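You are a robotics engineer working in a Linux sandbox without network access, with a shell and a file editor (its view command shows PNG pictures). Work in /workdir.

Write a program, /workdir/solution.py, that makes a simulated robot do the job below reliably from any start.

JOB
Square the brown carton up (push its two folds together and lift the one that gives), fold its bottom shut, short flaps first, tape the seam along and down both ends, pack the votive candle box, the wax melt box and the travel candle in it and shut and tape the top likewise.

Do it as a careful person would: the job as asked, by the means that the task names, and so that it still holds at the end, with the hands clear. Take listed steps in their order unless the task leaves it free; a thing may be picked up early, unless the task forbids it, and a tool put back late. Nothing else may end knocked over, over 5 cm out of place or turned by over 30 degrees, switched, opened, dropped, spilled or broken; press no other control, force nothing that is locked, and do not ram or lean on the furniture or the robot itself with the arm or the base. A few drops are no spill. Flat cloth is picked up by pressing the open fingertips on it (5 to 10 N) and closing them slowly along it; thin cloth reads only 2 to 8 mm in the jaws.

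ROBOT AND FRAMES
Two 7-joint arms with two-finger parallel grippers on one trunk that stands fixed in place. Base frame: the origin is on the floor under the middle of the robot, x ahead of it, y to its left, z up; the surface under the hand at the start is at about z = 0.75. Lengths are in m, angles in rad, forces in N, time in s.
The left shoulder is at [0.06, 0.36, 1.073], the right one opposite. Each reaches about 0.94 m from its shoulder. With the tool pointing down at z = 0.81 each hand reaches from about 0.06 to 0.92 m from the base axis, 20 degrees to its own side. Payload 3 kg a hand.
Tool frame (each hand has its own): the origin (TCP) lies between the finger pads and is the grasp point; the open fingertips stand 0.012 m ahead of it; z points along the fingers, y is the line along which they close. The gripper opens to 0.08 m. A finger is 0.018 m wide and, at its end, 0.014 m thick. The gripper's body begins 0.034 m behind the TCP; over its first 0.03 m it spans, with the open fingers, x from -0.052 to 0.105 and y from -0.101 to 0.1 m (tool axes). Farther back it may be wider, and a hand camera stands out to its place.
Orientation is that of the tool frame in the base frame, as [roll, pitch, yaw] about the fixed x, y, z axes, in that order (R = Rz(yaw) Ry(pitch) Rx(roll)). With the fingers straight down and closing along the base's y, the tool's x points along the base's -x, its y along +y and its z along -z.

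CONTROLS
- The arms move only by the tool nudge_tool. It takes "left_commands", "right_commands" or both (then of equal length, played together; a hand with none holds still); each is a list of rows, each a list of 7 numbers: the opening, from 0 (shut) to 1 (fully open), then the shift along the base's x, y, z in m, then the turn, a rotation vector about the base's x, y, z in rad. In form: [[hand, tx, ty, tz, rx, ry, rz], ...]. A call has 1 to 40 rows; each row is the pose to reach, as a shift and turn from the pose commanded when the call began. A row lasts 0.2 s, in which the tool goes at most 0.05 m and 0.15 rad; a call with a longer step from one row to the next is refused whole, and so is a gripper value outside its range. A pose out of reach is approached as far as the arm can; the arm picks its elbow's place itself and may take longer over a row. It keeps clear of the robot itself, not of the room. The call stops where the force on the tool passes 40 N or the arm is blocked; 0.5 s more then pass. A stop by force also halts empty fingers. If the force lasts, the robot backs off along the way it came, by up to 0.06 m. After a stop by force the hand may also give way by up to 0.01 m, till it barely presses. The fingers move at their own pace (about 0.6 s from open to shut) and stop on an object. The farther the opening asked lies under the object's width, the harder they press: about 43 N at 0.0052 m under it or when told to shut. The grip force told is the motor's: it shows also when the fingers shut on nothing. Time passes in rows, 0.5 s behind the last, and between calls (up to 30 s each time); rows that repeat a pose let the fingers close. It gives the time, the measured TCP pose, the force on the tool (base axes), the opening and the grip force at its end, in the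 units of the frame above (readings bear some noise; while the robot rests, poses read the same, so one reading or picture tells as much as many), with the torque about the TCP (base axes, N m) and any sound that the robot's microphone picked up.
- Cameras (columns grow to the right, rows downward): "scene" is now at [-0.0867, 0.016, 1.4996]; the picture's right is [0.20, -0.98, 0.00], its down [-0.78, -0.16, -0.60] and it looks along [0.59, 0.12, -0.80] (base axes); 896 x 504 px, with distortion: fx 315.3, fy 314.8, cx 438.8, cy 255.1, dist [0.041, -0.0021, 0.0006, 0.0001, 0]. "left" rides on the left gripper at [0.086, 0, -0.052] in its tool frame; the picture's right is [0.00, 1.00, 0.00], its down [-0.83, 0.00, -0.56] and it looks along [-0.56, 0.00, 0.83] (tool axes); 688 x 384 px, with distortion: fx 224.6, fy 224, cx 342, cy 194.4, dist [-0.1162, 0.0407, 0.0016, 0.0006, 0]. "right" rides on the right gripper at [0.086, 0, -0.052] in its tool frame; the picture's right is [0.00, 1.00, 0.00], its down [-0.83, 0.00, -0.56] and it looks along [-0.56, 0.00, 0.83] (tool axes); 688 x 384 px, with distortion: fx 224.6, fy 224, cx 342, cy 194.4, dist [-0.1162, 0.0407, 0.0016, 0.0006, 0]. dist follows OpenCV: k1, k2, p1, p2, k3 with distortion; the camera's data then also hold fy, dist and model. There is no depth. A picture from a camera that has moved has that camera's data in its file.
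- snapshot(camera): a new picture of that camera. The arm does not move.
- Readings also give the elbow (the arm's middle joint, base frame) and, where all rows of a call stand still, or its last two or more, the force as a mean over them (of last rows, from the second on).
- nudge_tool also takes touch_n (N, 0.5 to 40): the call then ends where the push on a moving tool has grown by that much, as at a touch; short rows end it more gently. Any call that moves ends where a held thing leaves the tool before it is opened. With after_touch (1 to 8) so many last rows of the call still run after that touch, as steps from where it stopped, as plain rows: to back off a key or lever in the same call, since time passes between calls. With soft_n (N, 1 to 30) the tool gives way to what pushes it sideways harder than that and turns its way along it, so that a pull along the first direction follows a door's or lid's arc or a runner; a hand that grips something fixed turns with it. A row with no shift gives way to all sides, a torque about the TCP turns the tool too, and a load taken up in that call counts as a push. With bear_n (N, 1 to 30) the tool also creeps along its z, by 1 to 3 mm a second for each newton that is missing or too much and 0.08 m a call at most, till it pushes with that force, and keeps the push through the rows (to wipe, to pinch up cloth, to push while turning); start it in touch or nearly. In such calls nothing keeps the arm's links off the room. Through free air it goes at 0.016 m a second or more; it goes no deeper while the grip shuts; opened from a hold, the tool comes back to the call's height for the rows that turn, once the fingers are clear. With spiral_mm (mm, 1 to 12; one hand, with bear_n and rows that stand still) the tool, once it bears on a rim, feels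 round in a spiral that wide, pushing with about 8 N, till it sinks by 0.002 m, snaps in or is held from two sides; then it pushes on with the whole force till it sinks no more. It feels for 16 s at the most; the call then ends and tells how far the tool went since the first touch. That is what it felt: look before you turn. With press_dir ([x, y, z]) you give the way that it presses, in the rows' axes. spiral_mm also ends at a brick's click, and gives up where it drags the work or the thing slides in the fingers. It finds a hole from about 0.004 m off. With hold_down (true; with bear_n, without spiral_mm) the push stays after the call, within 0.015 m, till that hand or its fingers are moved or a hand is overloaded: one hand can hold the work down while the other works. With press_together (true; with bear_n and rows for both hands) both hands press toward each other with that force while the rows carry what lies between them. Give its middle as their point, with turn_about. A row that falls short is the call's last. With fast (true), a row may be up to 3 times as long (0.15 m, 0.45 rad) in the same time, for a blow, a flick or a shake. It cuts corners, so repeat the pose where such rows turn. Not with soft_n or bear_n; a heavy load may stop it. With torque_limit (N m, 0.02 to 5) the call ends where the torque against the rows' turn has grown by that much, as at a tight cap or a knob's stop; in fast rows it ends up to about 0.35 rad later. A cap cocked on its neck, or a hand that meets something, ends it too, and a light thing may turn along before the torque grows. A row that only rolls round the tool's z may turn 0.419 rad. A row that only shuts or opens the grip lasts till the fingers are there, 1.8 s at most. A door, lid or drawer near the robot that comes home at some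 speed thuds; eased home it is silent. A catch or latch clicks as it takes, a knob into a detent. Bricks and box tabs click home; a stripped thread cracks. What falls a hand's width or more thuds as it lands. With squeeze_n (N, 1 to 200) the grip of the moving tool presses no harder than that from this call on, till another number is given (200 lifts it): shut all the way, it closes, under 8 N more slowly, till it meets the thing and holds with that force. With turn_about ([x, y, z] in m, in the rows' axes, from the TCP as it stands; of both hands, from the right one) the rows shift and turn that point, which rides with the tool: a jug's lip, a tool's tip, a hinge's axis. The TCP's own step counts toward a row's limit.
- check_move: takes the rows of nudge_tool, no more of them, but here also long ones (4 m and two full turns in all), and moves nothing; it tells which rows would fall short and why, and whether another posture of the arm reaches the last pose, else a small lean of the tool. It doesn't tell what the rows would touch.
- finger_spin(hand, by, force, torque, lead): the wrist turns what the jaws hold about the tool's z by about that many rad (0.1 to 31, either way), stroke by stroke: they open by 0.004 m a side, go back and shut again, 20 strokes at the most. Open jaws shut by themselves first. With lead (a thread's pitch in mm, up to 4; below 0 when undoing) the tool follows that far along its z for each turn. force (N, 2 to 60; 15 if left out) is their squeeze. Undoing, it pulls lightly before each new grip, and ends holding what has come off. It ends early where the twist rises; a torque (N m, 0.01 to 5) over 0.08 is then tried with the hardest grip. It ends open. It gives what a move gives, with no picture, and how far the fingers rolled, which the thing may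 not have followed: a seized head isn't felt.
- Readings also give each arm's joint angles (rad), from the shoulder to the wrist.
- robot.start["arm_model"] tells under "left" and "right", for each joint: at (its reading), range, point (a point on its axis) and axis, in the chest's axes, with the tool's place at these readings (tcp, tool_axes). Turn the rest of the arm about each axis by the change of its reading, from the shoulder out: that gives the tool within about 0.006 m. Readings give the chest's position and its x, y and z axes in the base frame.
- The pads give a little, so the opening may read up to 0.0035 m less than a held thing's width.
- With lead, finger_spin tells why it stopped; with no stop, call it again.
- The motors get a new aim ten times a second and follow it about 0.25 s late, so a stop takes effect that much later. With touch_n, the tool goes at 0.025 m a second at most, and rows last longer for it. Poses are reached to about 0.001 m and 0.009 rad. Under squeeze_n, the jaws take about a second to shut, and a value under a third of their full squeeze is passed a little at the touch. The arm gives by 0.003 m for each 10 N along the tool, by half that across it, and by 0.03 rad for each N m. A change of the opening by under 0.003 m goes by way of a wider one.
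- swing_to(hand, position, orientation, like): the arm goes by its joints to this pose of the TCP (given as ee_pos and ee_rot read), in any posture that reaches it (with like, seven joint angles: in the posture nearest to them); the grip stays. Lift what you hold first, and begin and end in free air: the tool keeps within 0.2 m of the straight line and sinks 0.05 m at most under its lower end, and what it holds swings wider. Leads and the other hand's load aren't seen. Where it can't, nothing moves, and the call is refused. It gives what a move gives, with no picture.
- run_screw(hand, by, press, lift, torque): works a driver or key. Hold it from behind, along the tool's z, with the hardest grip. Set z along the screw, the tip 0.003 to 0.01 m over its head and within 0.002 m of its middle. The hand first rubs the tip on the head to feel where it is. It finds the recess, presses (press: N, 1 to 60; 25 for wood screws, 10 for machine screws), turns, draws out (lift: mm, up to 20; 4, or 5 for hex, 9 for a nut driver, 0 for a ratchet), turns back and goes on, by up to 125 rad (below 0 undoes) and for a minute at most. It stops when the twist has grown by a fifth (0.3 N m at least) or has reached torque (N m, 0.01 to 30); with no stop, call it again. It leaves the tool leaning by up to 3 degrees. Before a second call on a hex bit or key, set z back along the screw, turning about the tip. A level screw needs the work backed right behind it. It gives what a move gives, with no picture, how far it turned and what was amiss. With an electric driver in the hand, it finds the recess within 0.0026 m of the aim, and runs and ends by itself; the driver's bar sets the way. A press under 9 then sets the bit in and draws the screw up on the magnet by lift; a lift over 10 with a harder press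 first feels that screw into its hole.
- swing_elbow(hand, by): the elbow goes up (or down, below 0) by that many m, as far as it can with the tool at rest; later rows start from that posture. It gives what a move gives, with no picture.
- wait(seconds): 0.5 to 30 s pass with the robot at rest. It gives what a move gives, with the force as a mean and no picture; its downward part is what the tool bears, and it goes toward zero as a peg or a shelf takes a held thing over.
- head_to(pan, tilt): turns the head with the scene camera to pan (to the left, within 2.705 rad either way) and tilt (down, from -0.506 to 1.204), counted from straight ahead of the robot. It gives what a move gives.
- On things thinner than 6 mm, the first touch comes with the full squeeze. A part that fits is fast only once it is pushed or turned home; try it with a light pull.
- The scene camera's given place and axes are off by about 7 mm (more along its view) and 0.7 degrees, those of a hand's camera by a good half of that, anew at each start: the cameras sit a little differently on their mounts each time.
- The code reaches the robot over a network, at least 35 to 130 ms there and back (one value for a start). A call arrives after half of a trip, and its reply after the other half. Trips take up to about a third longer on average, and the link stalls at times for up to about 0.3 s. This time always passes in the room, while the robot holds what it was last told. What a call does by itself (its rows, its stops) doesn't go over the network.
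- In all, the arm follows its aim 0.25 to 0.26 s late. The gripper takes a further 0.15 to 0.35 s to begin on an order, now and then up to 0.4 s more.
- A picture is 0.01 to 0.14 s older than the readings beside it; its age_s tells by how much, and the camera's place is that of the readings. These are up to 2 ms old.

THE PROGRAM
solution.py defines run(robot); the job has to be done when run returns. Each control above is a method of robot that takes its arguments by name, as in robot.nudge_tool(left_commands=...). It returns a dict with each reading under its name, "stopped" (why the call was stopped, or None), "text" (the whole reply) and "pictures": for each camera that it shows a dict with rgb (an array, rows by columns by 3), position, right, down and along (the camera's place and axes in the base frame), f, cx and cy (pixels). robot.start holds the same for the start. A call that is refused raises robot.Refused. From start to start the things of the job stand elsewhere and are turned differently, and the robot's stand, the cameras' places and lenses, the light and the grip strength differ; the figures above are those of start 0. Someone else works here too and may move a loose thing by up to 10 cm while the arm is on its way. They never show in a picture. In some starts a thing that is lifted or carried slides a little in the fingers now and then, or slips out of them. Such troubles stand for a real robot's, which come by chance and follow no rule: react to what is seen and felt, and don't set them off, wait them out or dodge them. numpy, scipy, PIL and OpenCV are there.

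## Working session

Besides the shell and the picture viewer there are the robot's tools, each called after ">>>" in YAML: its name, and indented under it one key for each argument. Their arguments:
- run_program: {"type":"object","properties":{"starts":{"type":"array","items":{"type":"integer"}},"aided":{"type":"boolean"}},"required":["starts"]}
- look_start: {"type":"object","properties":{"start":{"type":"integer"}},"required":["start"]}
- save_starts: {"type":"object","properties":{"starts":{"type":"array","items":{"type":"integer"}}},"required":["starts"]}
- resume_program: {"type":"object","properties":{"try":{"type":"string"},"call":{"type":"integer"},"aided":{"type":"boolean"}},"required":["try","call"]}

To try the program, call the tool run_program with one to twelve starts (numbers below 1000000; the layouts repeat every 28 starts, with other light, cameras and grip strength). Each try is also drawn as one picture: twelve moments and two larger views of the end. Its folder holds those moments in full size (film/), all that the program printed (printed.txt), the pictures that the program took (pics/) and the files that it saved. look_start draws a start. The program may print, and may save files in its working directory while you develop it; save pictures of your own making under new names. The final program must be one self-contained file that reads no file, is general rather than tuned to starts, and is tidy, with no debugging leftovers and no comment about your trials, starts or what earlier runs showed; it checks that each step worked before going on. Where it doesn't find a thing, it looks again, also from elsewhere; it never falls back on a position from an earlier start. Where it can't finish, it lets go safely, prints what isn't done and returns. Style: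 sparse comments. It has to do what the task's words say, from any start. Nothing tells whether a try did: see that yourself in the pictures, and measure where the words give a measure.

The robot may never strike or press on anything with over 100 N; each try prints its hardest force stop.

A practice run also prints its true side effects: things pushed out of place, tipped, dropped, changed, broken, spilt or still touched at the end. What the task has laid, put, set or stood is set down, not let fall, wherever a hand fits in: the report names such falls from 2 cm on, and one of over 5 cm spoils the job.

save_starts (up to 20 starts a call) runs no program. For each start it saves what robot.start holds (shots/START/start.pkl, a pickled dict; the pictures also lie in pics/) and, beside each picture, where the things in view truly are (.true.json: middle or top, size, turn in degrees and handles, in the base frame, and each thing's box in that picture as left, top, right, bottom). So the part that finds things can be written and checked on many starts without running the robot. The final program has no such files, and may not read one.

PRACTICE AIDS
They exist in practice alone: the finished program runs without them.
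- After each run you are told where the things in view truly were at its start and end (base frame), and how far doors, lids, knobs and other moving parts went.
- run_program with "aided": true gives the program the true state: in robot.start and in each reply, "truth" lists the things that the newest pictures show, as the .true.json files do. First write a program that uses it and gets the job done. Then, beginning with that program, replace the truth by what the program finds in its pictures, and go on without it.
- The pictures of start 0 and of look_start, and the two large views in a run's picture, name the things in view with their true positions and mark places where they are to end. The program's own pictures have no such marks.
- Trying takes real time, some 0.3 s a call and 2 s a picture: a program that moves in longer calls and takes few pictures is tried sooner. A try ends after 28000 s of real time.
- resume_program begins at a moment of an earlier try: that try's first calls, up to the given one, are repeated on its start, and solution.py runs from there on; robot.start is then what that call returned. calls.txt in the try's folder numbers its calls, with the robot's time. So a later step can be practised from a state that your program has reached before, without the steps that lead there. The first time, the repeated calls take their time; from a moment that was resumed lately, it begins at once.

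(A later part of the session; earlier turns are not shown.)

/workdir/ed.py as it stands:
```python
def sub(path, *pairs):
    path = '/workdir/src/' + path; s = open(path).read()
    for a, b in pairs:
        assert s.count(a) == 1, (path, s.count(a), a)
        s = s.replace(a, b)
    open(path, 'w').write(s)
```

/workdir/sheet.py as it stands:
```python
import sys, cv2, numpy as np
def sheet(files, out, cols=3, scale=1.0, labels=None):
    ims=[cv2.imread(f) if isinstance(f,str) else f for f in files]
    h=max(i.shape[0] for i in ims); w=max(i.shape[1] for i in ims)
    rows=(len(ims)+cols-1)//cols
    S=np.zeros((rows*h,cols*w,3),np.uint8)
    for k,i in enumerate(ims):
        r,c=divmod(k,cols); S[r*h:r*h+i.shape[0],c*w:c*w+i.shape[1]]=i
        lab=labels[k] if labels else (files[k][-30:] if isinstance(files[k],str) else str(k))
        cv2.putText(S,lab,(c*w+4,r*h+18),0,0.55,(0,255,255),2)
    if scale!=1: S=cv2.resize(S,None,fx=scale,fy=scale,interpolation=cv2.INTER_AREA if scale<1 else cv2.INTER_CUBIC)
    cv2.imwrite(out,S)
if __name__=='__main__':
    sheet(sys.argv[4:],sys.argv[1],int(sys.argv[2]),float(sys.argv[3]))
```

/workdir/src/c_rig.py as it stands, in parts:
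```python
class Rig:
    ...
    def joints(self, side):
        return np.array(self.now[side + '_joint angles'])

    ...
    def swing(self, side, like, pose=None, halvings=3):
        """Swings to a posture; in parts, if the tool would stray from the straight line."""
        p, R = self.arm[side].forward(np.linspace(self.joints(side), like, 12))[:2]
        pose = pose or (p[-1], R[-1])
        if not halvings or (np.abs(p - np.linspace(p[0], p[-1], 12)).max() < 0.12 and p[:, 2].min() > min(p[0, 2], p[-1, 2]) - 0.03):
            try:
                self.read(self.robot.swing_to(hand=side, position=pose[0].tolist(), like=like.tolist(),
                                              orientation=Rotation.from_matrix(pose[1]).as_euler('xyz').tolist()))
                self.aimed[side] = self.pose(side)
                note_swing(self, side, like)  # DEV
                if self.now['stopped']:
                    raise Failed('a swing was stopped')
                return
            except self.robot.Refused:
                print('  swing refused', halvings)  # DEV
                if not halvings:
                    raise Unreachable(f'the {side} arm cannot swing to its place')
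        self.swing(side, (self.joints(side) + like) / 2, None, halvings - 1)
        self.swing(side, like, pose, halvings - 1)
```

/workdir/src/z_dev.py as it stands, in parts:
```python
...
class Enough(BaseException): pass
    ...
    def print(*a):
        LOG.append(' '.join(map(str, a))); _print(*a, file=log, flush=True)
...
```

```bash
cd /workdir && cat src/g_site.py src/z_dev.py; cat rs.sh pp.py
```

```text
STANDING = np.array([(0.105 * np.cos(a), 0.105 * np.sin(a), TABLE + z, 0.028) for a in np.arange(20) * np.pi / 10 for z in (0.03, 0.1)]
                    + lattice(both(0.04), both(0.04), [TABLE + 0.03], 0.04))
LYING = np.array(lattice(np.linspace(-0.1085, 0.1085, 12), np.linspace(-0.16, 0.16, 17), [TABLE + 0.005], 0.01))


def swept(ways):
    return np.vstack([hand_balls(way.poses, finger_balls(way.opening), *way.load) for way in ways])


def thinned(balls):
    balls = balls[balls[:, 2] - balls[:, 3] < TABLE + 0.28]
    balls = balls[np.argsort(balls[:, 2] - balls[:, 3])]
    return balls[np.unique(np.round(balls / [0.02, 0.02, 0.03, 0.01]), axis=0, return_index=True)[1]]


def carried(balls, frames):
    """Balls given about HOME, moved to each of the frames."""
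    return np.vstack([np.column_stack([f.o + HOME.local(balls[:, :3]) @ f.R.T, balls[:, 3]]) for f in frames])


def gaps_at(balls, frames, blocks):
    """The clearance of balls given about HOME, if it is under 0.01, at each of the frames."""
    origins, turns, gaps = np.array([f.o for f in frames]), np.array([f.R.T for f in frames]), np.full(len(frames), 0.01)
    for block in blocks:
        low = balls[balls[:, 2] - balls[:, 3] - TABLE < block.middle[2] + block.half[2] + 0.01]
        near = block.distance(origins + EZ * block.middle[2]) < np.hypot(*low[:, :2].T).max(initial=0) + 0.07
        at = origins[near, None] + HOME.local(low[:, :3]) @ turns[near]
        gaps[near] = np.minimum(gaps[near], (block.distance(at) - low[:, 3]).min(1, initial=1))
    return gaps


def route_through(*frames):
    route = [frames[0]]
    for a, b in zip(frames, frames[1:]):
        n = int(max(np.linalg.norm(b.o - a.o) / 0.015, abs(wrap(b.yaw - a.yaw)) / 0.08)) + 1
        route += [a.toward(b, (k + 1) / n) for k in range(n)]
    return route


def strokes_of(route):
    count = int(abs(wrap(route[-1].yaw - route[0].yaw)) / (50 * DEG)) + 1
    cuts = np.linspace(0, len(route) - 1, count + 1).round().astype(int)
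    return [route[a:b + 1] for a, b in zip(cuts, cuts[1:])]


def hands_apart(*poses):
    a, b = (hand_balls([pose]) for pose in poses)
    return (np.linalg.norm(a[:, None, :3] - b[:, :3], axis=-1) - a[:, 3:] - b[:, 3]).min()


class Planner:
    """Finds places for the carton where both arms can work on it, and tells which goods are in the way there."""

    def __init__(self, rig, table):
        self.rig, self.table = rig, table
        self.ignore = ('carton', *GOODS)

    def fixed(self):
        return [block for name, blocks in self.rig.room.items() if name not in self.ignore for block in blocks]

    def inside(self, point):
        return self.table.local(point)[..., 0]

    def hindering(self, balls):
        return [name for name in GOODS if clearance(balls, self.rig.room.get(name, [])) < 0.003]

    def crowding(self, cloud, frames, moved=()):
        """The cost, at each frame, of what the balls of a cloud would meet."""
        costs = 40 * np.maximum(0, 0.003 - gaps_at(cloud, frames, self.fixed()))
        return costs + sum(0.25 * (gaps_at(cloud, frames, self.rig.room.get(name, [])) < 0.003) for name in GOODS if name not in moved)

    def cheapest(self, frames, costs, moves_at, ignore=None):
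        """Tries frames in the order of their cost; gives the best one and the ways that were chosen for its moves."""
        spots, best = np.array([[*f.o[:2] / 0.035, f.yaw / (9 * DEG)] for f in frames]), (np.inf, None, None)
        for tried in range(40):
            k = np.argmin(costs)
            if costs[k] > min(best[0] - 0.1, 9):
                break
            worst, chosen, moves = 0.8, [], moves_at(frames[k])
            for ways in moves or []:
                mark, way = self.rig.choose(ways, ignore or self.ignore)
                worst, chosen = min(worst, mark), chosen + [way]
                if worst < 0.05 or costs[k] + 2.5 * (0.8 - worst) > best[0]:
                    break
            else:
                if moves:
                    best = costs[k] + 2.5 * (0.8 - worst), frames[k], chosen
            note_site(frames[k], costs[k], worst, chosen, self.rig)  # DEV
            costs += (np.clip(0.8 - worst, 0.1, 1) if moves else 0.5) * np.exp(-((spots - spots[k]) ** 2).sum(1))
            costs[k] = np.inf
        if best[1] is None:
            raise Unreachable('there is no room on the table')
        return best[1:]

    def work_site(self):
        places = grid(HOME, (0.36, 0.68), (-0.44, 0.3), 0.015)
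        places = places[(self.inside(places) > 0.08) & (self.inside(places) < 0.33)]
        places = places[np.hypot(places[:, 0], np.abs(places[:, 1]) + 0.3) < 0.92]
        frames = [Frame(x, y, yaw * DEG) for x, y, _ in places for yaw in np.interp(y, [-0.35, -0.1], [20, 3]) + np.array([-6, 0, 6])]
        costs = np.array([0.25 * (((f.o[0] - 0.5) / 0.1) ** 2 + (np.clip(f.o[1] - 0.04, -0.2, 1) / 0.15) ** 2)
                          + 10 * max(0, 0.125 - self.inside(f.o)) for f in frames]) + np.tile([0.05, 0, 0.05], len(places))
        moves = closing_moves(HOME) + [Tipping('side', HOME, HOME).ways(side) for side in SIDES]
        cloud = thinned(np.vstack([swept([ways[1 if ways[0].load else 0] for ways in moves]), STANDING]))
        site, chosen = self.cheapest(frames, costs + self.crowding(cloud, frames), closing_moves)
        return site, np.vstack([swept(chosen), carried(STANDING, [site])])

    def turning_site(self, site, moved):
        frames = [site] + [Frame(x, y, site.yaw + yaw * DEG) for x, y, _ in grid(site, both(0.1), both(0.08), 0.02) for yaw in (-10, 0, 10)]
        frames = [f for f in frames if f is site or self.inside(f.o) > 0.085]
        costs = np.array([0.7 * (f is not site) + 3 * np.linalg.norm(f.o - vec(0.5, site.o[1], TABLE)) + abs(f.yaw - site.yaw) * 0.3 for f in frames])
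        cloud = thinned(np.vstack([swept([Tipping('side', HOME, HOME).ways(side)[0] for side in SIDES]), STANDING]))
        f, chosen = self.cheapest(frames, costs + self.crowding(cloud, frames, moved), lambda f: turning_moves(site, f))
        return f, np.vstack([swept(chosen), carried(STANDING, [f, f.toward(site, 0.5)])])

    def drag_route(self, start, end):
        """The shortest route with one bend along which the flat carton meets nothing that has to stay."""
        rim, fixed = LYING[(np.abs(LYING[:, :2]) > [0.1, 0.155]).any(1)], self.fixed()
        least = min(0.004, clearance(carried(rim, [start]), fixed) - 0.002)
        middle = start.toward(end, 0.5)
        bends = [Frame(*p[:2], start.toward(end, share).yaw) for p in grid(middle, both(0.12), both(0.12), 0.02) for share in (0.5, 0.15, 0.85)]
        bends = [bend for bend, gap in zip(bends, gaps_at(rim, bends, fixed)) if gap > least and self.inside(bend.o) > 0.08]
        for bend in sorted(bends, key=lambda b: np.linalg.norm(b.o - middle.o) + 0.03 * abs(wrap(b.yaw - middle.yaw)))[:80]:
            route = route_through(start, bend, end)
            if gaps_at(rim, route, fixed).min() > least:
                return route

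    def drag_hands(self, stroke, ignore):
        """Ways for both hands to press on opposite ends of the flat carton, with their mark."""
        points = [sign * vec(x, y) for x, y in ((0, 0.14), (0.08, 0.135), (-0.08, 0.135), (0.1, 0.09), (-0.1, 0.09)) for sign in (1, -1)]
        across = stroke[len(stroke) // 2].R[1, :2]
        best = -9.0, []
        for point in sorted(points, key=lambda p: -across @ unit(p))[:4]:
            (a, left), (b, right) = (self.rig.choose(drag_ways(stroke, side, point * OUT[side]), ignore, 0.6) for side in SIDES)
            mark = min(a, b, min(hands_apart(p, q) for p, q in zip(left.poses, right.poses)) / 0.03)
            best = (mark, [left, right]) if mark > best[0] or not best[1] else best
            if mark > 0.6:
                break
        return best

    def squaring_site(self, flat, site, moved):
        def moves_at(f):
            squaring = Squaring(f)
            moves = [squaring.ways(side) for side in SIDES] + [Tipping('tube', squaring.tube(), site).ways(side) for side in SIDES]
            if f is flat:
                return moves
            route = self.drag_route(flat, f)
            return route and moves + [[way] for stroke in strokes_of(route) for way in self.drag_hands(stroke, self.ignore)[1]]

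        places = grid(site, both(0.12), both(0.15), 0.015)
        frames = [flat] + [Frame(x, y, yaw * DEG) for x, y, _ in places for yaw in range(-32, 25, 8)]
        frames = [f for f in frames if self.inside(f.o) > 0.08 and self.inside(f.at(0, FOLD)) > -0.04 and abs(wrap(f.yaw)) < 0.7]
        costs = np.array([0.3 * (f is not flat) + np.linalg.norm(f.o - flat.o) + 0.1 * abs(wrap(f.yaw - flat.yaw)) + 0.6 * wrap(f.yaw) ** 2
                          + 2 * np.linalg.norm(f.at(0, 0.03) - site.o) + 6 * max(0, 0.13 - self.inside(f.o)) for f in frames])
        squaring = Squaring(HOME)
        clasps = [way._replace(poses=way.poses[:6]) for side in SIDES for way in Tipping('tube', squaring.tube(), squaring.tube()).ways(side)[:1]]
        cloud = thinned(np.vstack([swept(squaring.ways('left')[:1] + squaring.ways('right') + clasps), LYING]))
        f, chosen = self.cheapest(frames, costs + self.crowding(cloud, frames, moved), moves_at)
        if f is flat:
            return f, swept(chosen)
        return f, np.vstack([swept(chosen), carried(LYING, self.drag_route(flat, f)[1:])])

    def parking(self, name, start, site, needed, height):
        """A free place for one of the goods, out of the balls that the work needs, from where it can be packed."""
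        others = [block for key, blocks in self.rig.room.items() if key != name for block in blocks]
        needed = thinned(needed[needed[:, 2] - needed[:, 3] < TABLE + 0.055])
        places = grid(self.table, (0.05, 0.6), (-1.1, -0.135), 0.02)
        places = places[(np.hypot(places[:, 0] - 0.06, np.abs(places[:, 1]) - 0.36) < 0.76) & (np.linalg.norm(places - start.o, axis=1) < 0.6)]
        turns = {round(wrap(yaw - start.yaw, np.pi), 2) for yaw in (start.yaw, self.table.yaw, self.table.yaw + np.pi / 2)}
        frames = [Frame(*p[:2], start.yaw + by) for p in places for by in (turns if 'box' in name else [0])]
        own = np.array(lattice(np.linspace(-1, 1, 3) * (GOODS[name][1][0] - 0.045) / 2, [0], [TABLE + 0.02], 0.038))
        frames = [f for f, gap in zip(frames, gaps_at(own, frames, others)) if gap > 0.004 and clearance(needed, blocks_of(name, f)) > 0.012]
        if not frames:
            raise Failed(f'there is no free place for the {name}')
        goods = Carrying(name, self.table)
        hand = thinned(hand_balls([goods.grip(HOME)], finger_balls(1.0)))
        costs = np.array([np.linalg.norm(f.o - start.o) + np.linalg.norm(f.o - site.o) + 0.05 * abs(f.yaw - start.yaw) for f in frames])
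        costs += np.minimum(0.5, 30 * (0.01 - gaps_at(hand, frames, others))) * ('box' in name)
        return self.cheapest(frames, costs, lambda f: [goods.packing_ways(f, site), goods.moving_ways(start, f, height)], (name, 'carton'))[0]


np.set_printoptions(precision=4, suppress=True, linewidth=170, legacy='1.25')
import json, pickle
FINE = [0]
def trace(rig, paths, stopped, options):
    if FINE[0]:
        fr = __import__('sys')._getframe(1)
        while fr.f_code.co_name in ('move', 'go', 'set_grip', 'swing'): fr = fr.f_back
        state(rig, f'  {fr.f_code.co_name}:{fr.f_lineno} r{rig.heard.count("rip")} w{rig.width("right") * 1000:.1f} ' + ' '.join(s[0] + str((1000 * JOB[0].eyes.carton.local(rig.pose(s)[0])).round().astype(int)) for s in paths))
    extra = [l[:150] for l in rig.now['text'].split('\n') if l and l.split(':')[0].split('_')[0] not in ('t', 'left', 'right', 'chest position', 'chest axes', 'head pan, tilt', 'stops so far') and 'so far' not in l and 'joints allow' not in l and not l.startswith('stopped') and 'rip' not in l.replace('grip', '')]
    if extra: print('  TEXT', round(rig.now['t']), extra)
    if stopped and not ('touch_n' in options and 'changed' in str(rig.now['stopped'])):
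        print('  STOP', round(rig.now['t'], 1), str(rig.now['stopped'])[:110], [(s, rig.pose(s)[0] - rig.aimed[s][0]) for s in paths])
def note_mark(rig, side, marks):
    if marks[0] < 0.4: print(f'  LOW {rig.now["t"]:.0f} {side} {marks[0]:.2f}', rig.marks[:, 0].round(1) if marks[0] > -9 else '')
def note_swing(rig, side, like):
    d = np.abs(rig.joints(side) - like).max()
    if d > 0.2 or rig.now['stopped']: print('  SWING', side, d.round(2), rig.now['stopped'] or '')
    trace(rig, {}, False, {})
def T(rig): return {t['name']: t for t in rig.now.get('truth', [])}
def state(rig, tag=''):
    o = []
    for n, t in T(rig).items():
        if 'flap' in n: w = n.split(); o.append(f"{w[3][0].upper()}{w[2][0] if w[2] != 'back' else 'k'}{t['now']:.0f}")
        elif 'wall' in n and ('left' in n or 'right' in n): o.append(f"sq{t['now']:.0f}")
    F = lambda v: ','.join(f'{x:.0f}' for x in v + 0.0).replace('-0', '0')
    o = [x for x in o if not (x[0] in 'TB' and abs(float(x[2:])) < 3)]
    if sum(x[0] == 'B' and abs(float(x[2:]) - 90) < 2 for x in o) >= 3: o = [x for x in o if not (x[0] == 'B' and abs(float(x[2:]) - 90) < 2)] + ['B=']
    print(round(rig.now['t']), tag, 'L', F(rig.force('left')), 'R', F(rig.force('right')), ' '.join(sorted(set(o))))
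def audit(rig, rows):
    tr = {}; W = {s: rig.standing(s) for s in SIDES}
    for s in SIDES:
        if s not in rows: tr[s] = rig.joints(s)[None]; continue
        W[s] = W[s]._replace(opening=rows[s][-1][2])
        t, short = rig.arm[s].follow(rig.joints(s)[None], [r[:2] for r in rows[s]]); tr[s] = t[0]
        lim, ag = rig.arm[s].ease(t); who = __import__('sys')._getframe(2); names = [who.f_locals.get('name'), who.f_back.f_locals.get('name'), who.f_back.f_back.f_locals.get('name')]
        bad = [f'{n} {g:.3f}' for n in rig.room if n not in ['carton', 'tape gun'] + names for g in [rig.gaps(W[s], t, [k for k in rig.room if k != n]).min()] if g < -0.002]
        if lim[0] < 0.05 or ag[0] < 0.05 or bad: print(f'  AUDIT {rig.now["t"]:.0f} {s} limit {lim[0]:.2f} agility {ag[0]:.2f}', bad)
    (a, ra), (b, rb) = (rig.body(W[s], tr[s]) for s in SIDES)
    D = np.linalg.norm(a[..., :, None, :] - b[..., None, :, :], axis=-1) - ra[:, None] - rb
    if D.min() < -0.001: print(f'  AUDIT {rig.now["t"]:.0f} apart {D.min():.3f}', np.unravel_index(D.argmin(), D.shape)[1:])
VERBOSE = False
def note_site(f, cost, worst, chosen, rig):
    if VERBOSE: print(f'    {f} cost {cost:.2f} worst {worst:.2f} n {len(chosen)}', chosen[-1].side if chosen else '')
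def explain(rig, ways, ignore):
    o = []
    for w in ways:
        b = hand_balls(w.poses, finger_balls(w.opening), *w.load)
        g = min((clearance(b, bl), n) for n, bl in rig.room.items() if n not in ignore)
        if g[0] < -0.003: o.append(f'{g[1][:4]}{g[0] * 1000:.0f}'); continue
        m, tr = rig.best(w, ignore)
        if m[0] <= -9: o.append('--'); continue
        k = rig.marks[:6, 0].argmin(); c = 'LAKHSN'[k]
        if k == 0: L = rig.arm[w.side].limits; c = 'q' + str(1 + np.minimum(tr[0] - L[:, 0], L[:, 1] - tr[0]).min(0).argmin())
        o.append(f'{max(m[0], -0.9):.1f}{c}')
    return ' '.join(o)
SEEN = {}
def note_snap(rig, reply):
    if SEEN.get('t') != rig.now['t']: SEEN.clear(); SEEN['t'] = rig.now['t']
    SEEN.update({t['name']: t for t in reply.get('truth', [])})
def _err(a, b, period): return f'{1000 * (a.o - b.o)[0]:.0f},{1000 * (a.o - b.o)[1]:.0f},{wrap(a.yaw - b.yaw, period) / DEG:.1f}'
FITS = []
def note_fit(name, fit, mark=None): FITS.append(f'{name[:4]} n{fit.count} a{fit.agree:.2f} f{fit.found:.2f}' + (f' m{mark:.2f}' if mark else ''))
def _fits():
    s = '; '.join(FITS[-3:]); FITS.clear(); return s
def note_thing(rig, name, f):
    t = SEEN.get('red tape gun' if name == 'tape gun' else name) if SEEN.get('t') == rig.now['t'] else None; e = ''
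    if t: e = _err(f, Frame(*t['handles'][0][:2], t['yaw'] * DEG).moved(0.066) if name == 'tape gun' else Frame(*t['centre'][:2], t['yaw'] * DEG), np.pi if name != 'travel candle' else 1e-6)
    if FITS or e: print(f'{rig.now["t"]:.0f} SEE {name[:4]} {f} err {e} [{_fits()}]')
def note_box(rig, stance, f, values):
    W = [SEEN.get('brown carton' + k) for k in ('', ' back wall', ' left wall', ' right wall')]; e = ''
    if stance == 'flat':
        if W[1] and W[2]:
            C, B = np.array(W[1]['pivot'])[:2], np.array(W[2]['pivot'])[:2]; d = unit(C - B)
            e = _err(f, Frame(*(C - d * 0.17 + B + d * 0.03) / 2, np.arctan2(d[1], d[0]) + np.pi / 2), 2 * np.pi)
    else:
        P = [(np.array(a['centre']), np.array(b['centre'])) for a, b in (W[:2], W[2:]) if a and b]
        if P:
            d = max((b - a for a, b in P), key=lambda d: np.hypot(*d[:2]) * (1 + 9 * (np.linalg.norm(d) > 0.17)))
            e = _err(f, Frame(*((P[0][0] + P[0][1]) / 2)[:2], np.arctan2(d[1], d[0])), np.pi / 2)
    rig.now['truth'] = [t for t in SEEN.values() if isinstance(t, dict)]
    print(f'{rig.now["t"]:.0f} SEE {stance} {f} err {e} v', *np.round(np.array(values)[:5] / DEG).astype(int), f'[{_fits()}]', flaps(rig))
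def note_room(eyes):
    print('table', eyes.table, 'leaflets', eyes.leaflets, 'clutter', [(*corners_of(b)[:, :2].min(0).round(2), *corners_of(b)[:, :2].max(0).round(2)) for b in eyes.rig.room['clutter']])
    print('mounts', *[(c.mount * 1000).round().astype(int) for c in eyes.cameras.values()])
def note_end(job):
    import traceback; print('  RETRY', round(job.rig.now['t']), *[f'{f.name}:{f.lineno}' for f in traceback.extract_tb(__import__('sys').exc_info()[2])][1:], _fits())
    job.eyes.look()
def flaps(rig):
    o = []
    for n, t in T(rig).items():
        if 'flap' in n: w = n.split(); o.append(f"{w[3][0].upper()}{w[2][0] if w[2] != 'back' else 'k'}{t['now']:.0f}")
        elif 'wall' in n and ('left' in n or 'right' in n): o.append(f"sq{t['now']:.0f}")
    o = [x for x in o if not (x[0] in 'TB' and abs(float(x[2:])) < 3)]
    if sum(x[0] == 'B' and abs(float(x[2:]) - 90) < 2 for x in o) >= 3: o = [x for x in o if not (x[0] == 'B' and abs(float(x[2:]) - 90) < 2)] + ['B=']
    return ' '.join(sorted(set(o)))
def state(rig, tag=''):
    F = lambda v: ','.join(f'{x:.0f}' for x in v + 0.0).replace('-0', '0')
    print(round(rig.now['t']), tag, 'L', F(rig.force('left')), 'R', F(rig.force('right')), flaps(rig))
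class Counted:
    def __init__(s, robot, n=0): s._r, s.n = robot, n
    def __getattr__(s, k):
        v = getattr(s._r, k)
        if k in ('start', 'Refused'): return v
        def call(**a):
            s.n += 1
            return v(**a)
        return call
def _freeze(o, memo):
    if type(o).__name__ in ('Job', 'Rig', 'Eyes', 'Planner', 'Arm', 'Frame', 'Block', 'Camera', 'Folding', 'Cloud'):
        if id(o) not in memo:
            memo[id(o)] = r = {'__class': type(o).__name__}
            r.update({k: _freeze(v, memo) for k, v in vars(o).items() if k not in ('robot', 'models', 'views', 'pictures')})
        return memo[id(o)]
    if isinstance(o, Counter): return o
    if isinstance(o, Sight): return {'__sight': _freeze(tuple(o), memo)}
    if isinstance(o, dict): return {k: _freeze(v, memo) for k, v in o.items() if k != 'pictures'}
    if isinstance(o, (list, tuple)): return (list if isinstance(o, list) else tuple)(_freeze(v, memo) for v in o)
    return o
def _thaw(o, memo):
    if isinstance(o, dict) and '__class' in o:
        if id(o) not in memo:
            memo[id(o)] = r = object.__new__(globals()[o['__class']])
            vars(r).update({k: _thaw(v, memo) for k, v in o.items() if k != '__class'})
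        return memo[id(o)]
    if isinstance(o, Counter): return o
    if isinstance(o, dict) and '__sight' in o: return Sight(*_thaw(o['__sight'], memo))
    if isinstance(o, dict): return {k: _thaw(v, memo) for k, v in o.items()}
    if isinstance(o, (list, tuple)): return type(o)(_thaw(v, memo) for v in o)
    return o
class Enough(BaseException): pass
LAST = []
def checkpoint(job, name):
    n = getattr(job.rig.robot, 'n', -1); JOB[:] = [job]
    job.count = getattr(job, 'count', -1) + 1; tag = f'{job.count}{name}'
    print(f'== {tag} call {n} t {job.rig.now["t"]:.0f}')
    job.count -= 1; pickle.dump((n, _freeze(job, {})), open(f'ck_{tag}.pkl', 'wb')); job.count += 1
    if LAST and LAST[0] == name:
        LAST.pop(0)
        if not LAST: raise Enough
def restore(data, robot):
    n, frozen = pickle.loads(data); job = _thaw(frozen, {})
    job.rig.robot = Counted(robot, n); fresh = Eyes(job.rig); job.eyes.models, job.eyes.views = fresh.models, []
    if 'left_ee_pos' in robot.start and 'resumed' in globals():
        off = {k: np.linalg.norm(np.subtract(robot.start[k + '_ee_pos'], job.rig.now[k + '_ee_pos'])) for k in SIDES}
        job.rig.now.update({k: v for k, v in robot.start.items() if k in job.rig.now})
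        for k in SIDES:
            if off[k] > 0.0015: _print('REPLAY OFF', k, off[k].round(4)); job.rig.aimed[k] = job.rig.pose(k)
    for k, v in vars(fresh).items(): vars(job.eyes).setdefault(k, v)
    return job
_print = print; LOG = []
def guarded(job, work):
    global print
    log = open('log.txt', 'w')
    def print(*a):
        LOG.append(' '.join(map(str, a))); _print(*a, file=log, flush=True)
    try: work()
    except Enough: pass
    LAST.clear(); checkpoint(job, 'end')
    _print(*[l[:140] for l in LOG if l.startswith(('  TEXT', '  STOP', '  AUDIT', 'Trouble')) and 'snap' not in l][:8], 'UNDONE ' + ', '.join(job.undone()) if job.undone() else 'DONE', sep='\n')
def run(robot):
    job = Job(Counted(robot)); guarded(job, job.work)
JOB = []
def drift(rig):
    t = T(rig); W = [t.get('brown carton' + k) for k in ('', ' back wall', ' left wall', ' right wall')]
    P = [(np.array(a['centre']), np.array(b['centre'])) for a, b in (W[:2], W[2:]) if a and b]
    if not P or not JOB or JOB[0].eyes.carton is None: return ''
    d = max((b - a for a, b in P), key=lambda d: np.hypot(*d[:2]) * (1 + 9 * (np.linalg.norm(d) > 0.17)))
    return '@' + _err(Frame(*((P[0][0] + P[0][1]) / 2)[:2], np.arctan2(d[1], d[0])), JOB[0].eyes.carton, np.pi / 2)
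def state(rig, tag=''):
    F = lambda v: ','.join(f'{x:.0f}' for x in v + 0.0).replace('-0', '0')
    print(round(rig.now['t']), tag, 'L', F(rig.force('left')), 'R', F(rig.force('right')), flaps(rig), drift(rig))
def inspect(job):
    """Pictures of both end walls."""
    rig, (stance, f, _) = job.rig, job.eyes.sight
    for end in (1, -1):
        ways = [Way(s, [(f.at(end * x, 0, RIM[stance] + z), leaning(turn(EZ, a * DEG) @ f.x * end, 0))], 1.0) for x, z in ((0.13, 0.07), (0.11, 0.12)) for a in (0, 30, -30, 60, -60) for s in ('right', 'left')]
        job.eyes.look(rig.enter(ways, ()).side)
#!/bin/bash
# rs.sh TRY STEP [STOP-BEFORE[,..]|-] [extra.py]: builds solution.py that goes on from a checkpoint
cd /workdir; python3 - "$@" <<'P'
import sys,base64,zlib,pickle
t,step=sys.argv[1:3]; last=sys.argv[3].split(',') if len(sys.argv)>3 and sys.argv[3]!='-' else []
d=open(f'runs/{t}/ck_{step}.pkl','rb').read()
print('call',pickle.loads(d)[0])
extra=open(sys.argv[4]).read() if len(sys.argv)>4 else "def go(job): job.work()\n"
open('exp/resume.py','w').write(f"import base64, zlib\nresumed = True\nLAST[:] = {last!r}\nCK = zlib.decompress(base64.b64decode({base64.b64encode(zlib.compress(d))!r}))\n{extra}\ndef run(robot):\n    job = restore(CK, robot); guarded(job, lambda: go(job))\n")
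P
./mk.sh exp/resume.py
# pp.py TRY T0 T1 [camera]: pictures taken between two robot times
import sys,glob,json,re
t,a,b=sys.argv[1],float(sys.argv[2]),float(sys.argv[3]); cam=sys.argv[4:] 
snaps=[float(l.split()[1]) for l in open(f'runs/{t}/calls.txt') if 'snapshot' in l]
files=sorted((f for f in glob.glob(f'runs/{t}/pics/*.png') if not f.split('/')[-1].startswith('000_')),key=lambda f:int(f.split('/')[-1].split('_')[0]))
snaps=snaps[len(snaps)-len(files):]
print(*[f for f,s in zip(files,snaps) if a<=s<=b and (not cam or any(c in f.split('/')[-1] for c in cam))])
```

```bash
cd /workdir && ls runs | tail -12; echo; grep -n -E "^== |Trouble|RETRY|STOP|TEXT|AUDIT|LOW|park|picked|SEE trav" runs/070_start50/log.txt | awk 'length>0' | tail -50 | cut -c1-220
```

```text
067_start9
068_start11
068_start4
069_start4
070_start28
070_start29
070_start31
070_start38
070_start41
070_start46
070_start50
070_start55

97:== 20review call 363 t 622
99:== 21pack call 368 t 625
101:643 picked votive candle box 0.0460 right [0 0 0] L 1,0,0 R 0,1,0 B= Tf-47 Tk-46 sq87 @0,1,0.1
105:== 22pack call 388 t 658
107:667 picked wax melt box 0.0496 right [0 0 0] L 0,0,0 R 0,0,0 B= Tf-47 Tk-46 sq87 @0,1,-0.2
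111:== 23pack call 406 t 682
112:park travel candle (0.8644, -0.0487, -0.8) (0.7265, -0.1698, -0.8)
113:698 SEE trav (0.8636, -0.0477, -0.8) err 1,0,0.0 [trav n71 a0.81 f0.81]
114:  TEXT 700 ['the right wrist leant on something, up to 19 N']
115:  STOP 700.2 stopped in row 5 (right hand): the arm was blocked (hand on something outside); the commanded pose is now the  [('right', array([-0.0612, -0.0612,  0.0157]))]
116:Trouble in pack: stopped in row 5 (right hand): the arm was blocked (hand on something outside); the commanded pose is now the measured one
117:  RETRY 700 pack:2219 park:2191 move_goods:2163 pick:2150 go:362 
118:  TEXT 705 ['the right wrist leant on something, up to 8 N']
119:== 24review call 417 t 705
121:== 25pack call 422 t 712
122:park travel candle (0.8636, -0.0477, -0.8) (0.7265, -0.1698, -0.8)
123:727 SEE trav (0.8633, -0.0477, -0.8) err 0,0,0.0 [trav n73 a0.83 f0.83]
124:  TEXT 729 ['the right wrist leant on something, up to 14 N']
125:  STOP 728.6 stopped in row 5 (right hand): the arm was blocked (hand on something outside); the commanded pose is now the  [('right', array([-0.06  , -0.0596,  0.0143]))]
126:Trouble in pack: stopped in row 5 (right hand): the arm was blocked (hand on something outside); the commanded pose is now the measured one
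127:  RETRY 729 pack:2219 park:2191 move_goods:2163 pick:2150 go:362 
128:  TEXT 733 ['the right wrist leant on something, up to 7 N']
129:== 26review call 432 t 733
131:== 27pack call 437 t 741
132:park travel candle (0.8633, -0.0477, -0.8) (0.7265, -0.1698, -0.8)
133:756 SEE trav (0.8634, -0.0477, -0.8) err 0,0,0.0 [trav n70 a0.79 f0.79]
134:  TEXT 758 ['the right wrist leant on something, up to 16 N']
135:  STOP 758.1 stopped in row 5 (right hand): the arm was blocked (hand on something outside); the commanded pose is now the  [('right', array([-0.0597, -0.0614,  0.0152]))]
136:Trouble in pack: stopped in row 5 (right hand): the arm was blocked (hand on something outside); the commanded pose is now the measured one
137:  RETRY 758 pack:2219 park:2191 move_goods:2163 pick:2150 go:362 
138:  TEXT 762 ['the right wrist leant on something, up to 5 N']
139:== 28review call 447 t 762
141:== 29pack call 452 t 770
142:park travel candle (0.8634, -0.0477, -0.8) (0.7265, -0.1698, -0.8)
143:788 SEE trav (0.8635, -0.0478, -0.8) err 1,0,-0.0 [trav n73 a0.83 f0.83]
144:  TEXT 790 ['the right wrist leant on something, up to 17 N']
145:  STOP 790.1 stopped in row 5 (right hand): the arm was blocked (hand on something outside); the commanded pose is now the  [('right', array([-0.0617, -0.0597,  0.0139]))]
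146:Trouble in pack: stopped in row 5 (right hand): the arm was blocked (hand on something outside); the commanded pose is now the measured one
147:  RETRY 790 pack:2219 park:2191 move_goods:2163 pick:2150 go:362 
148:  TEXT 795 ['the right wrist leant on something, up to 7 N']
149:== 30review call 462 t 795
151:== 31pack call 467 t 803
152:park travel candle (0.8635, -0.0478, -0.8) (0.7265, -0.1698, -0.8)
153:824 SEE trav (0.8635, -0.0477, -0.8) err 0,0,-0.0 [trav n70 a0.79 f0.79]
154:  TEXT 826 ['the right wrist leant on something, up to 18 N']
155:  STOP 826.2 stopped in row 5 (right hand): the arm was blocked (hand on something outside); the commanded pose is now the  [('right', array([-0.0608, -0.0601,  0.0143]))]
156:Trouble in pack: stopped in row 5 (right hand): the arm was blocked (hand on something outside); the commanded pose is now the measured one
157:  RETRY 826 pack:2219 park:2191 move_goods:2163 pick:2150 go:362 
158:  TEXT 831 ['the right wrist leant on something, up to 6 N']
159:== 32end call 477 t 831
```

```bash
cd /workdir && awk '/== .*pack/{f=1} f' runs/070_start55/log.txt | cut -c1-220 | head -70
```

```text
== 21pack call 352 t 579
590 SEE voti (0.4285, 0.4711, 139.6) err -0,-1,-0.4 [voti n79 a0.91 f0.72]
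595 picked votive candle box 0.0457 left [0 0 0] L 1,0,1 R 0,0,0 Bk90 Bl90 Tk-47 sq87 @0,-1,2.4
  STOP 597.1 stopped in row 2 (left hand): the held thing left the tool; the commanded pose is now the measured one [('left', array([ 0.0001, -0.0003,  0.0005]))]
Trouble in pack: stopped in row 2 (left hand): the held thing left the tool; the commanded pose is now the measured one
  RETRY 597 pack:2220 move_goods:2167 go:362 
== 22review call 366 t 602
612 SEE upright (0.3917, 0.0566, 3.1) err -0,1,0.3 v -3 -43 -46 1 0 [upri n230 a0.87 f0.56] B= Tf-46 Tk-47 sq87
612 SEE voti (0.4290, 0.4668, 137.8) err -0,-4,-2.2 [voti n24 a1.00 f1.00]
== 23pack call 373 t 612
620 SEE voti (0.4332, 0.4685, 140.1) err 4,-2,0.1 [voti n78 a0.81 f0.75]
626 picked votive candle box 0.0459 left [3.1 0.  0. ] L -1,0,0 R 0,0,0 Bk90 Bl90 Tk-47 sq87 @0,-1,2.5
  vacant 0.000
638 lowered 0.0058 0.0459 L 0,0,15 R 0,0,0 B= Tf-74 Tk-76 sq87 @0,-0,-0.0
  packed share 0.15
== 24pack call 392 t 643
park wax melt box (0.3223, 0.4109, 65.7) (0.3430, 0.3000, 65.7)
  swing refused 2
  swing refused 1
  swing refused 0
Trouble in pack: the right arm cannot swing to its place
  RETRY 656 pack:2219 park:2191 move_goods:2163 pick:2145 enter:462 arrives:459 swing_over:524 swing:547 swing:547 swing:547 swing:545 
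== 25review call 404 t 659
664 SEE upright (0.3919, 0.0567, 3.4) err -0,0,0.3 v -3 -44 -47 1 -1 [upri n258 a0.91 f0.60] B= Tf-46 Tk-47 sq87
== 26plan call 409 t 664
site (0.3900, 0.0550, 3.0) turning (0.4699, 0.0592, 3.0)
== 27pack call 409 t 664
park wax melt box (0.3223, 0.4109, 65.7) (0.3430, 0.3000, 65.7)
  swing refused 3
  swing refused 2
  swing refused 1
  swing refused 0
Trouble in pack: the right arm cannot swing to its place
  RETRY 700 pack:2219 park:2191 move_goods:2163 pick:2145 enter:462 arrives:459 swing_over:524 swing:547 swing:547 swing:546 swing:545 
== 28review call 421 t 704
709 SEE upright (0.3917, 0.0569, 3.2) err -0,0,0.1 v -3 -43 -47 1 -1 [upri n232 a0.85 f0.56] B= Tf-46 Tk-47 sq87
== 29plan call 426 t 709
site (0.3900, 0.0550, 3.0) turning (0.4699, 0.0592, 3.0)
== 30pack call 426 t 709
park wax melt box (0.3223, 0.4109, 65.7) (0.3430, 0.3000, 65.7)
  swing refused 3
  swing refused 2
  swing refused 1
  swing refused 0
Trouble in pack: the right arm cannot swing to its place
  RETRY 744 pack:2219 park:2191 move_goods:2163 pick:2145 enter:462 arrives:459 swing_over:524 swing:547 swing:547 swing:546 swing:545 
== 31review call 438 t 747
752 SEE upright (0.3918, 0.0565, 3.2) err -0,0,0.2 v -3 -44 -47 1 -1 [upri n250 a0.91 f0.59] B= Tf-46 Tk-47 sq87
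== 32plan call 443 t 752
site (0.3900, 0.0550, 3.0) turning (0.4699, 0.0592, 3.0)
== 33pack call 443 t 752
park wax melt box (0.3223, 0.4109, 65.7) (0.3430, 0.3000, 65.7)
  swing refused 3
  swing refused 2
  swing refused 1
  swing refused 0
Trouble in pack: the right arm cannot swing to its place
  RETRY 788 pack:2219 park:2191 move_goods:2163 pick:2145 enter:462 arrives:459 swing_over:524 swing:547 swing:547 swing:546 swing:545 
== 34end call 455 t 791
```

```bash
cd /workdir && ls runs/070_start50 runs/070_start50/film | head -70; python pp.py 070_start50 697 706; sed -n 395,408p runs/070_start55/calls.txt | cut -c1-420; head -5 runs/070_start50/log.txt | cut -c1-300
```

```text
runs/070_start50:
calls.txt
ck_0survey.pkl
ck_10seal.pkl
ck_11lay_gun.pkl
ck_12review.pkl
ck_13tip.pkl
ck_14review.pkl
ck_15tip.pkl
ck_16review.pkl
ck_17carry.pkl
ck_18review.pkl
ck_19spread_longs.pkl
ck_1plan.pkl
ck_20review.pkl
ck_21pack.pkl
ck_22pack.pkl
ck_23pack.pkl
ck_24review.pkl
ck_25pack.pkl
ck_26review.pkl
ck_27pack.pkl
ck_28review.pkl
ck_29pack.pkl
ck_2square.pkl
ck_30review.pkl
ck_31pack.pkl
ck_32end.pkl
ck_3review.pkl
ck_4tip.pkl
ck_5review.pkl
ck_6carry.pkl
ck_7review.pkl
ck_8crease_shorts.pkl
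ck_9review.pkl
film
film.png
log.txt
pics
printed.txt
solution.py

runs/070_start50/film:
00_0s.png
01_97s.png
02_144s.png
03_249s.png
04_353s.png
05_542s.png
06_595s.png
07_661s.png
08_712s.png
09_770s.png
10_803s.png
11_831s.png
runs/070_start50/pics/440_right.png runs/070_start50/pics/441_scene.png runs/070_start50/pics/443_scene.png runs/070_start50/pics/444_left.png runs/070_start50/pics/445_right.png
395 654.8 s swing_to
396 655.9 s swing_to
397 656.0 s snapshot
398 656.1 s snapshot
399 656.2 s snapshot
400 657.3 s wait
401 659.1 s nudge_tool
402 661.8 s nudge_tool
403 663.9 s nudge_tool
404 663.9 s snapshot
405 664.1 s snapshot
406 664.1 s snapshot
407 696.6 s nudge_tool
408 699.0 s swing_to
== 0survey call 0 t 0
13 SEE tape (0.3996, -0.5681, 332.3) err -2,-0,0.3 [wax  n65 a0.70 f0.70 m0.87; trav n34 a0.63 f0.63 m0.93; all n1643 a0.90 f0.87]
13 SEE voti (0.7839, -0.1366, 22.2) err -0,-1,0.2 []
13 SEE wax  (0.7094, -0.0862, 42.3) err 0,-0,0.3 []
13 SEE trav (0.8644, -0.0487, -0.8) err 1,-1,-0.0 []
```

```bash
cd /workdir && python sheet.py v/s.png 2 1 runs/070_start50/pics/443_scene.png runs/070_start50/pics/445_right.png runs/070_start50/pics/444_left.png runs/070_start50/film/08_712s.png; grep -E "^table" runs/070_start50/log.txt
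```

```text
table (0.8493, 0.1332, -45.5) leaflets [(0.7951, -0.5698, -42.5), (0.2289, -1.0400, -44.5)] clutter [(-0.17, -1.09, 0.18, -0.74), (0.16, -0.92, 0.35, -0.73), (0.14, -0.76, 0.23, -0.67), (0.86, -0.57, 1.03, -0.41)]
```

View /workdir/v/s.png

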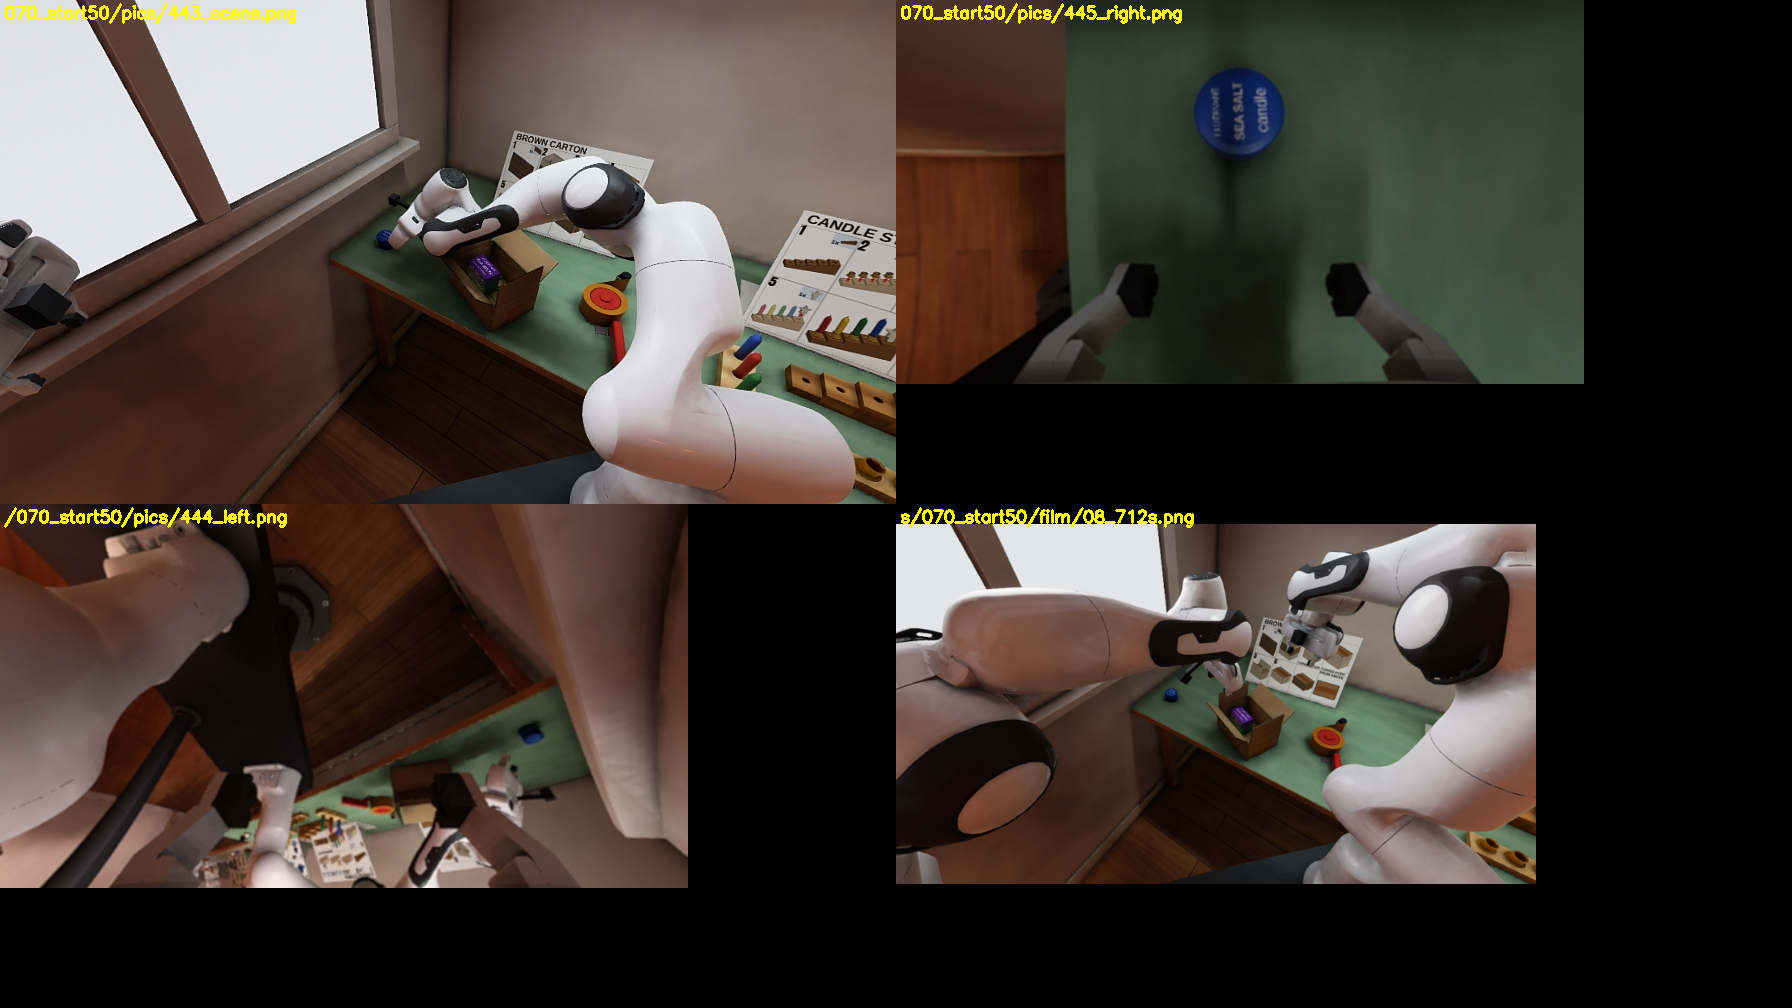

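```bash
cd /workdir && python - <<'E'
from ed import sub
sub('c_rig.py', ("""            except self.robot.Refused:
                print('  swing refused', halvings)  # DEV
""", """            except self.robot.Refused as why:
                print('  swing refused', halvings, why, self.joints(side).round(2), like.round(2))  # DEV
"""))
E
./rs.sh 070_start55 24pack review; grep -h "swing refused" -A0 runs/0[5-7]*/log.txt | wc -l; grep -l "swing refused" runs/*/log.txt; grep -B3 -A6 "swing refused 0" runs/070_start46/log.txt | cut -c1-200
```

```text
call 392
37
runs/053_start39/log.txt
runs/070_start38/log.txt
runs/070_start46/log.txt
runs/070_start55/log.txt
== 22pack call 451 t 777
  swing refused 2
  swing refused 1
  swing refused 0
Trouble in pack: the left arm cannot swing to its place
  RETRY 790 pack:2220 move_goods:2163 pick:2145 enter:462 arrives:459 swing_over:524 swing:547 swing:547 swing:547 swing:545 
== 23review call 463 t 794
802 SEE upright (0.5298, 0.2268, -18.3) err -0,-1,0.3 v -3 -42 -52 2 1 [upri n239 a0.82 f0.55] B= Tf-46 Tk-54 sq87
== 24plan call 468 t 802
site (0.4650, 0.1600, 3.0) turning (0.4650, 0.1600, 3.0)
```

>>> resume_program:
  try: "070_start55"
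  call: 392
  aided: true

```text
start 55: the program ran to its end; ended at 660 s after 12 calls; force stops 1, the hardest at 40 N; side effects: pa votives was dropped, not set down; picture: runs/071_start55/film.png
truly, at the start (base frame, m): votive candle box middle [0.429, 0.472, 0.77], turned 140.0 degrees; brown carton inside top [0.412, 0.229, 0.823], turned -124.0 degrees; wax melt box middle [0.321, 0.411, 0.764], turned 66.0 degrees; travel candle middle [0.536, 0.458, 0.77], turned -53.0 degrees; carton leaflet middle [0.695, 0.122, 0.883], turned -93.0 degrees; brown carton front top flap middle [0.516, 0.158, 0.752], turned to 0.0 degrees (shut 90.0, open 0.0); brown carton left top flap middle [0.53, 0.185, 0.758], turned to 0.0 degrees (shut 90.0, open 0.0); brown carton back top flap middle [0.438, 0.042, 0.761], turned to 0.0 degrees (shut 90.0, open 0.0); red tape gun middle [0.554, -0.2, 0.779], turned 5.0 degrees; brown carton left wall middle [0.464, 0.23, 0.758], turned to 2.0 degrees (shut 90.0, open 0.0); brown carton left bottom flap middle [0.398, 0.275, 0.758], turned to 0.0 degrees (shut 90.0, open 0.0); brown carton back wall middle [0.368, 0.089, 0.761], turned to 178.0 degrees (shut 90.0, open 0.0); brown carton front bottom flap middle [0.378, 0.252, 0.752], turned to 0.0 degrees (shut 90.0, open 0.0); brown carton back bottom flap middle [0.299, 0.136, 0.761], turned to 0.0 degrees (shut 90.0, open 0.0)
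truly, at the end (base frame, m): brown carton middle [0.399, -0.015, 0.8], turned -177.0 degrees; votive candle box middle [0.429, 0.436, 0.77], turned 139.0 degrees; wax melt box middle [0.321, 0.411, 0.764], turned 66.0 degrees; travel candle middle [0.536, 0.458, 0.77], turned -53.0 degrees; brown carton back top flap middle [0.384, 0.154, 0.873], turned to -46.7 degrees (shut 90.0, open 0.0); brown carton back wall middle [0.385, 0.128, 0.8], turned to 92.7 degrees (shut 90.0, open 0.0); brown carton left top flap middle [0.493, 0.062, 0.88], turned to 0.7 degrees (shut 90.0, open 0.0); brown carton right top flap middle [0.29, 0.051, 0.88], turned to -0.1 degrees (shut 90.0, open 0.0); brown carton left wall middle [0.493, 0.062, 0.8], turned to 87.3 degrees (shut 90.0, open 0.0); brown carton back bottom flap middle [0.387, 0.092, 0.752], turned to 90.0 degrees (shut 90.0, open 0.0); brown carton right wall middle [0.29, 0.051, 0.8], turned to 87.3 degrees (shut 90.0, open 0.0); brown carton left bottom flap middle [0.458, 0.058, 0.755], turned to 89.7 degrees (shut 90.0, open 0.0); carton leaflet middle [0.695, 0.122, 0.883], turned -93.0 degrees; brown carton front top flap middle [0.4, -0.041, 0.873], turned to -46.4 degrees (shut 90.0, open 0.0); brown carton front bottom flap middle [0.397, 0.021, 0.752], turned to 90.0 degrees (shut 90.0, open 0.0)
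truly, parts that move: brown carton front top flap turns from 90 (shut) to 0 (open) degrees: 0 at the start, -93 to 2.6 on the way, -46.4 at the end; brown carton left top flap turns from 90 (shut) to 0 (open) degrees: 0 at the start, 0 to 0.7 on the way, 0.7 at the end; brown carton back top flap turns from 90 (shut) to 0 (open) degrees: 0 at the start, -93.5 to 2.4 on the way, -46.7 at the end; brown carton left wall turns from 90 (shut) to 0 (open) degrees: 2 at the start, 2 to 135.1 on the way, 87.3 at the end; brown carton left bottom flap turns from 90 (shut) to 0 (open) degrees: 0 at the start, 0 to 106.3 on the way, 89.7 at the end; brown carton back wall turns from 90 (shut) to 0 (open) degrees: 178 at the start, 45 to 178 on the way, 92.7 at the end; brown carton front bottom flap turns from 90 (shut) to 0 (open) degrees: 0 at the start, -1.7 to 90.4 on the way, 90 at the end; brown carton back bottom flap turns from 90 (shut) to 0 (open) degrees: 0 at the start, -1.5 to 90.3 on the way, 90 at the end
REPLAY OFF left 0.0177
REPLAY OFF right 0.0028
Trouble in pack: the right arm cannot swing to its place
UNDONE packing the wax melt box, packing the travel candle, shutting and taping the top
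```

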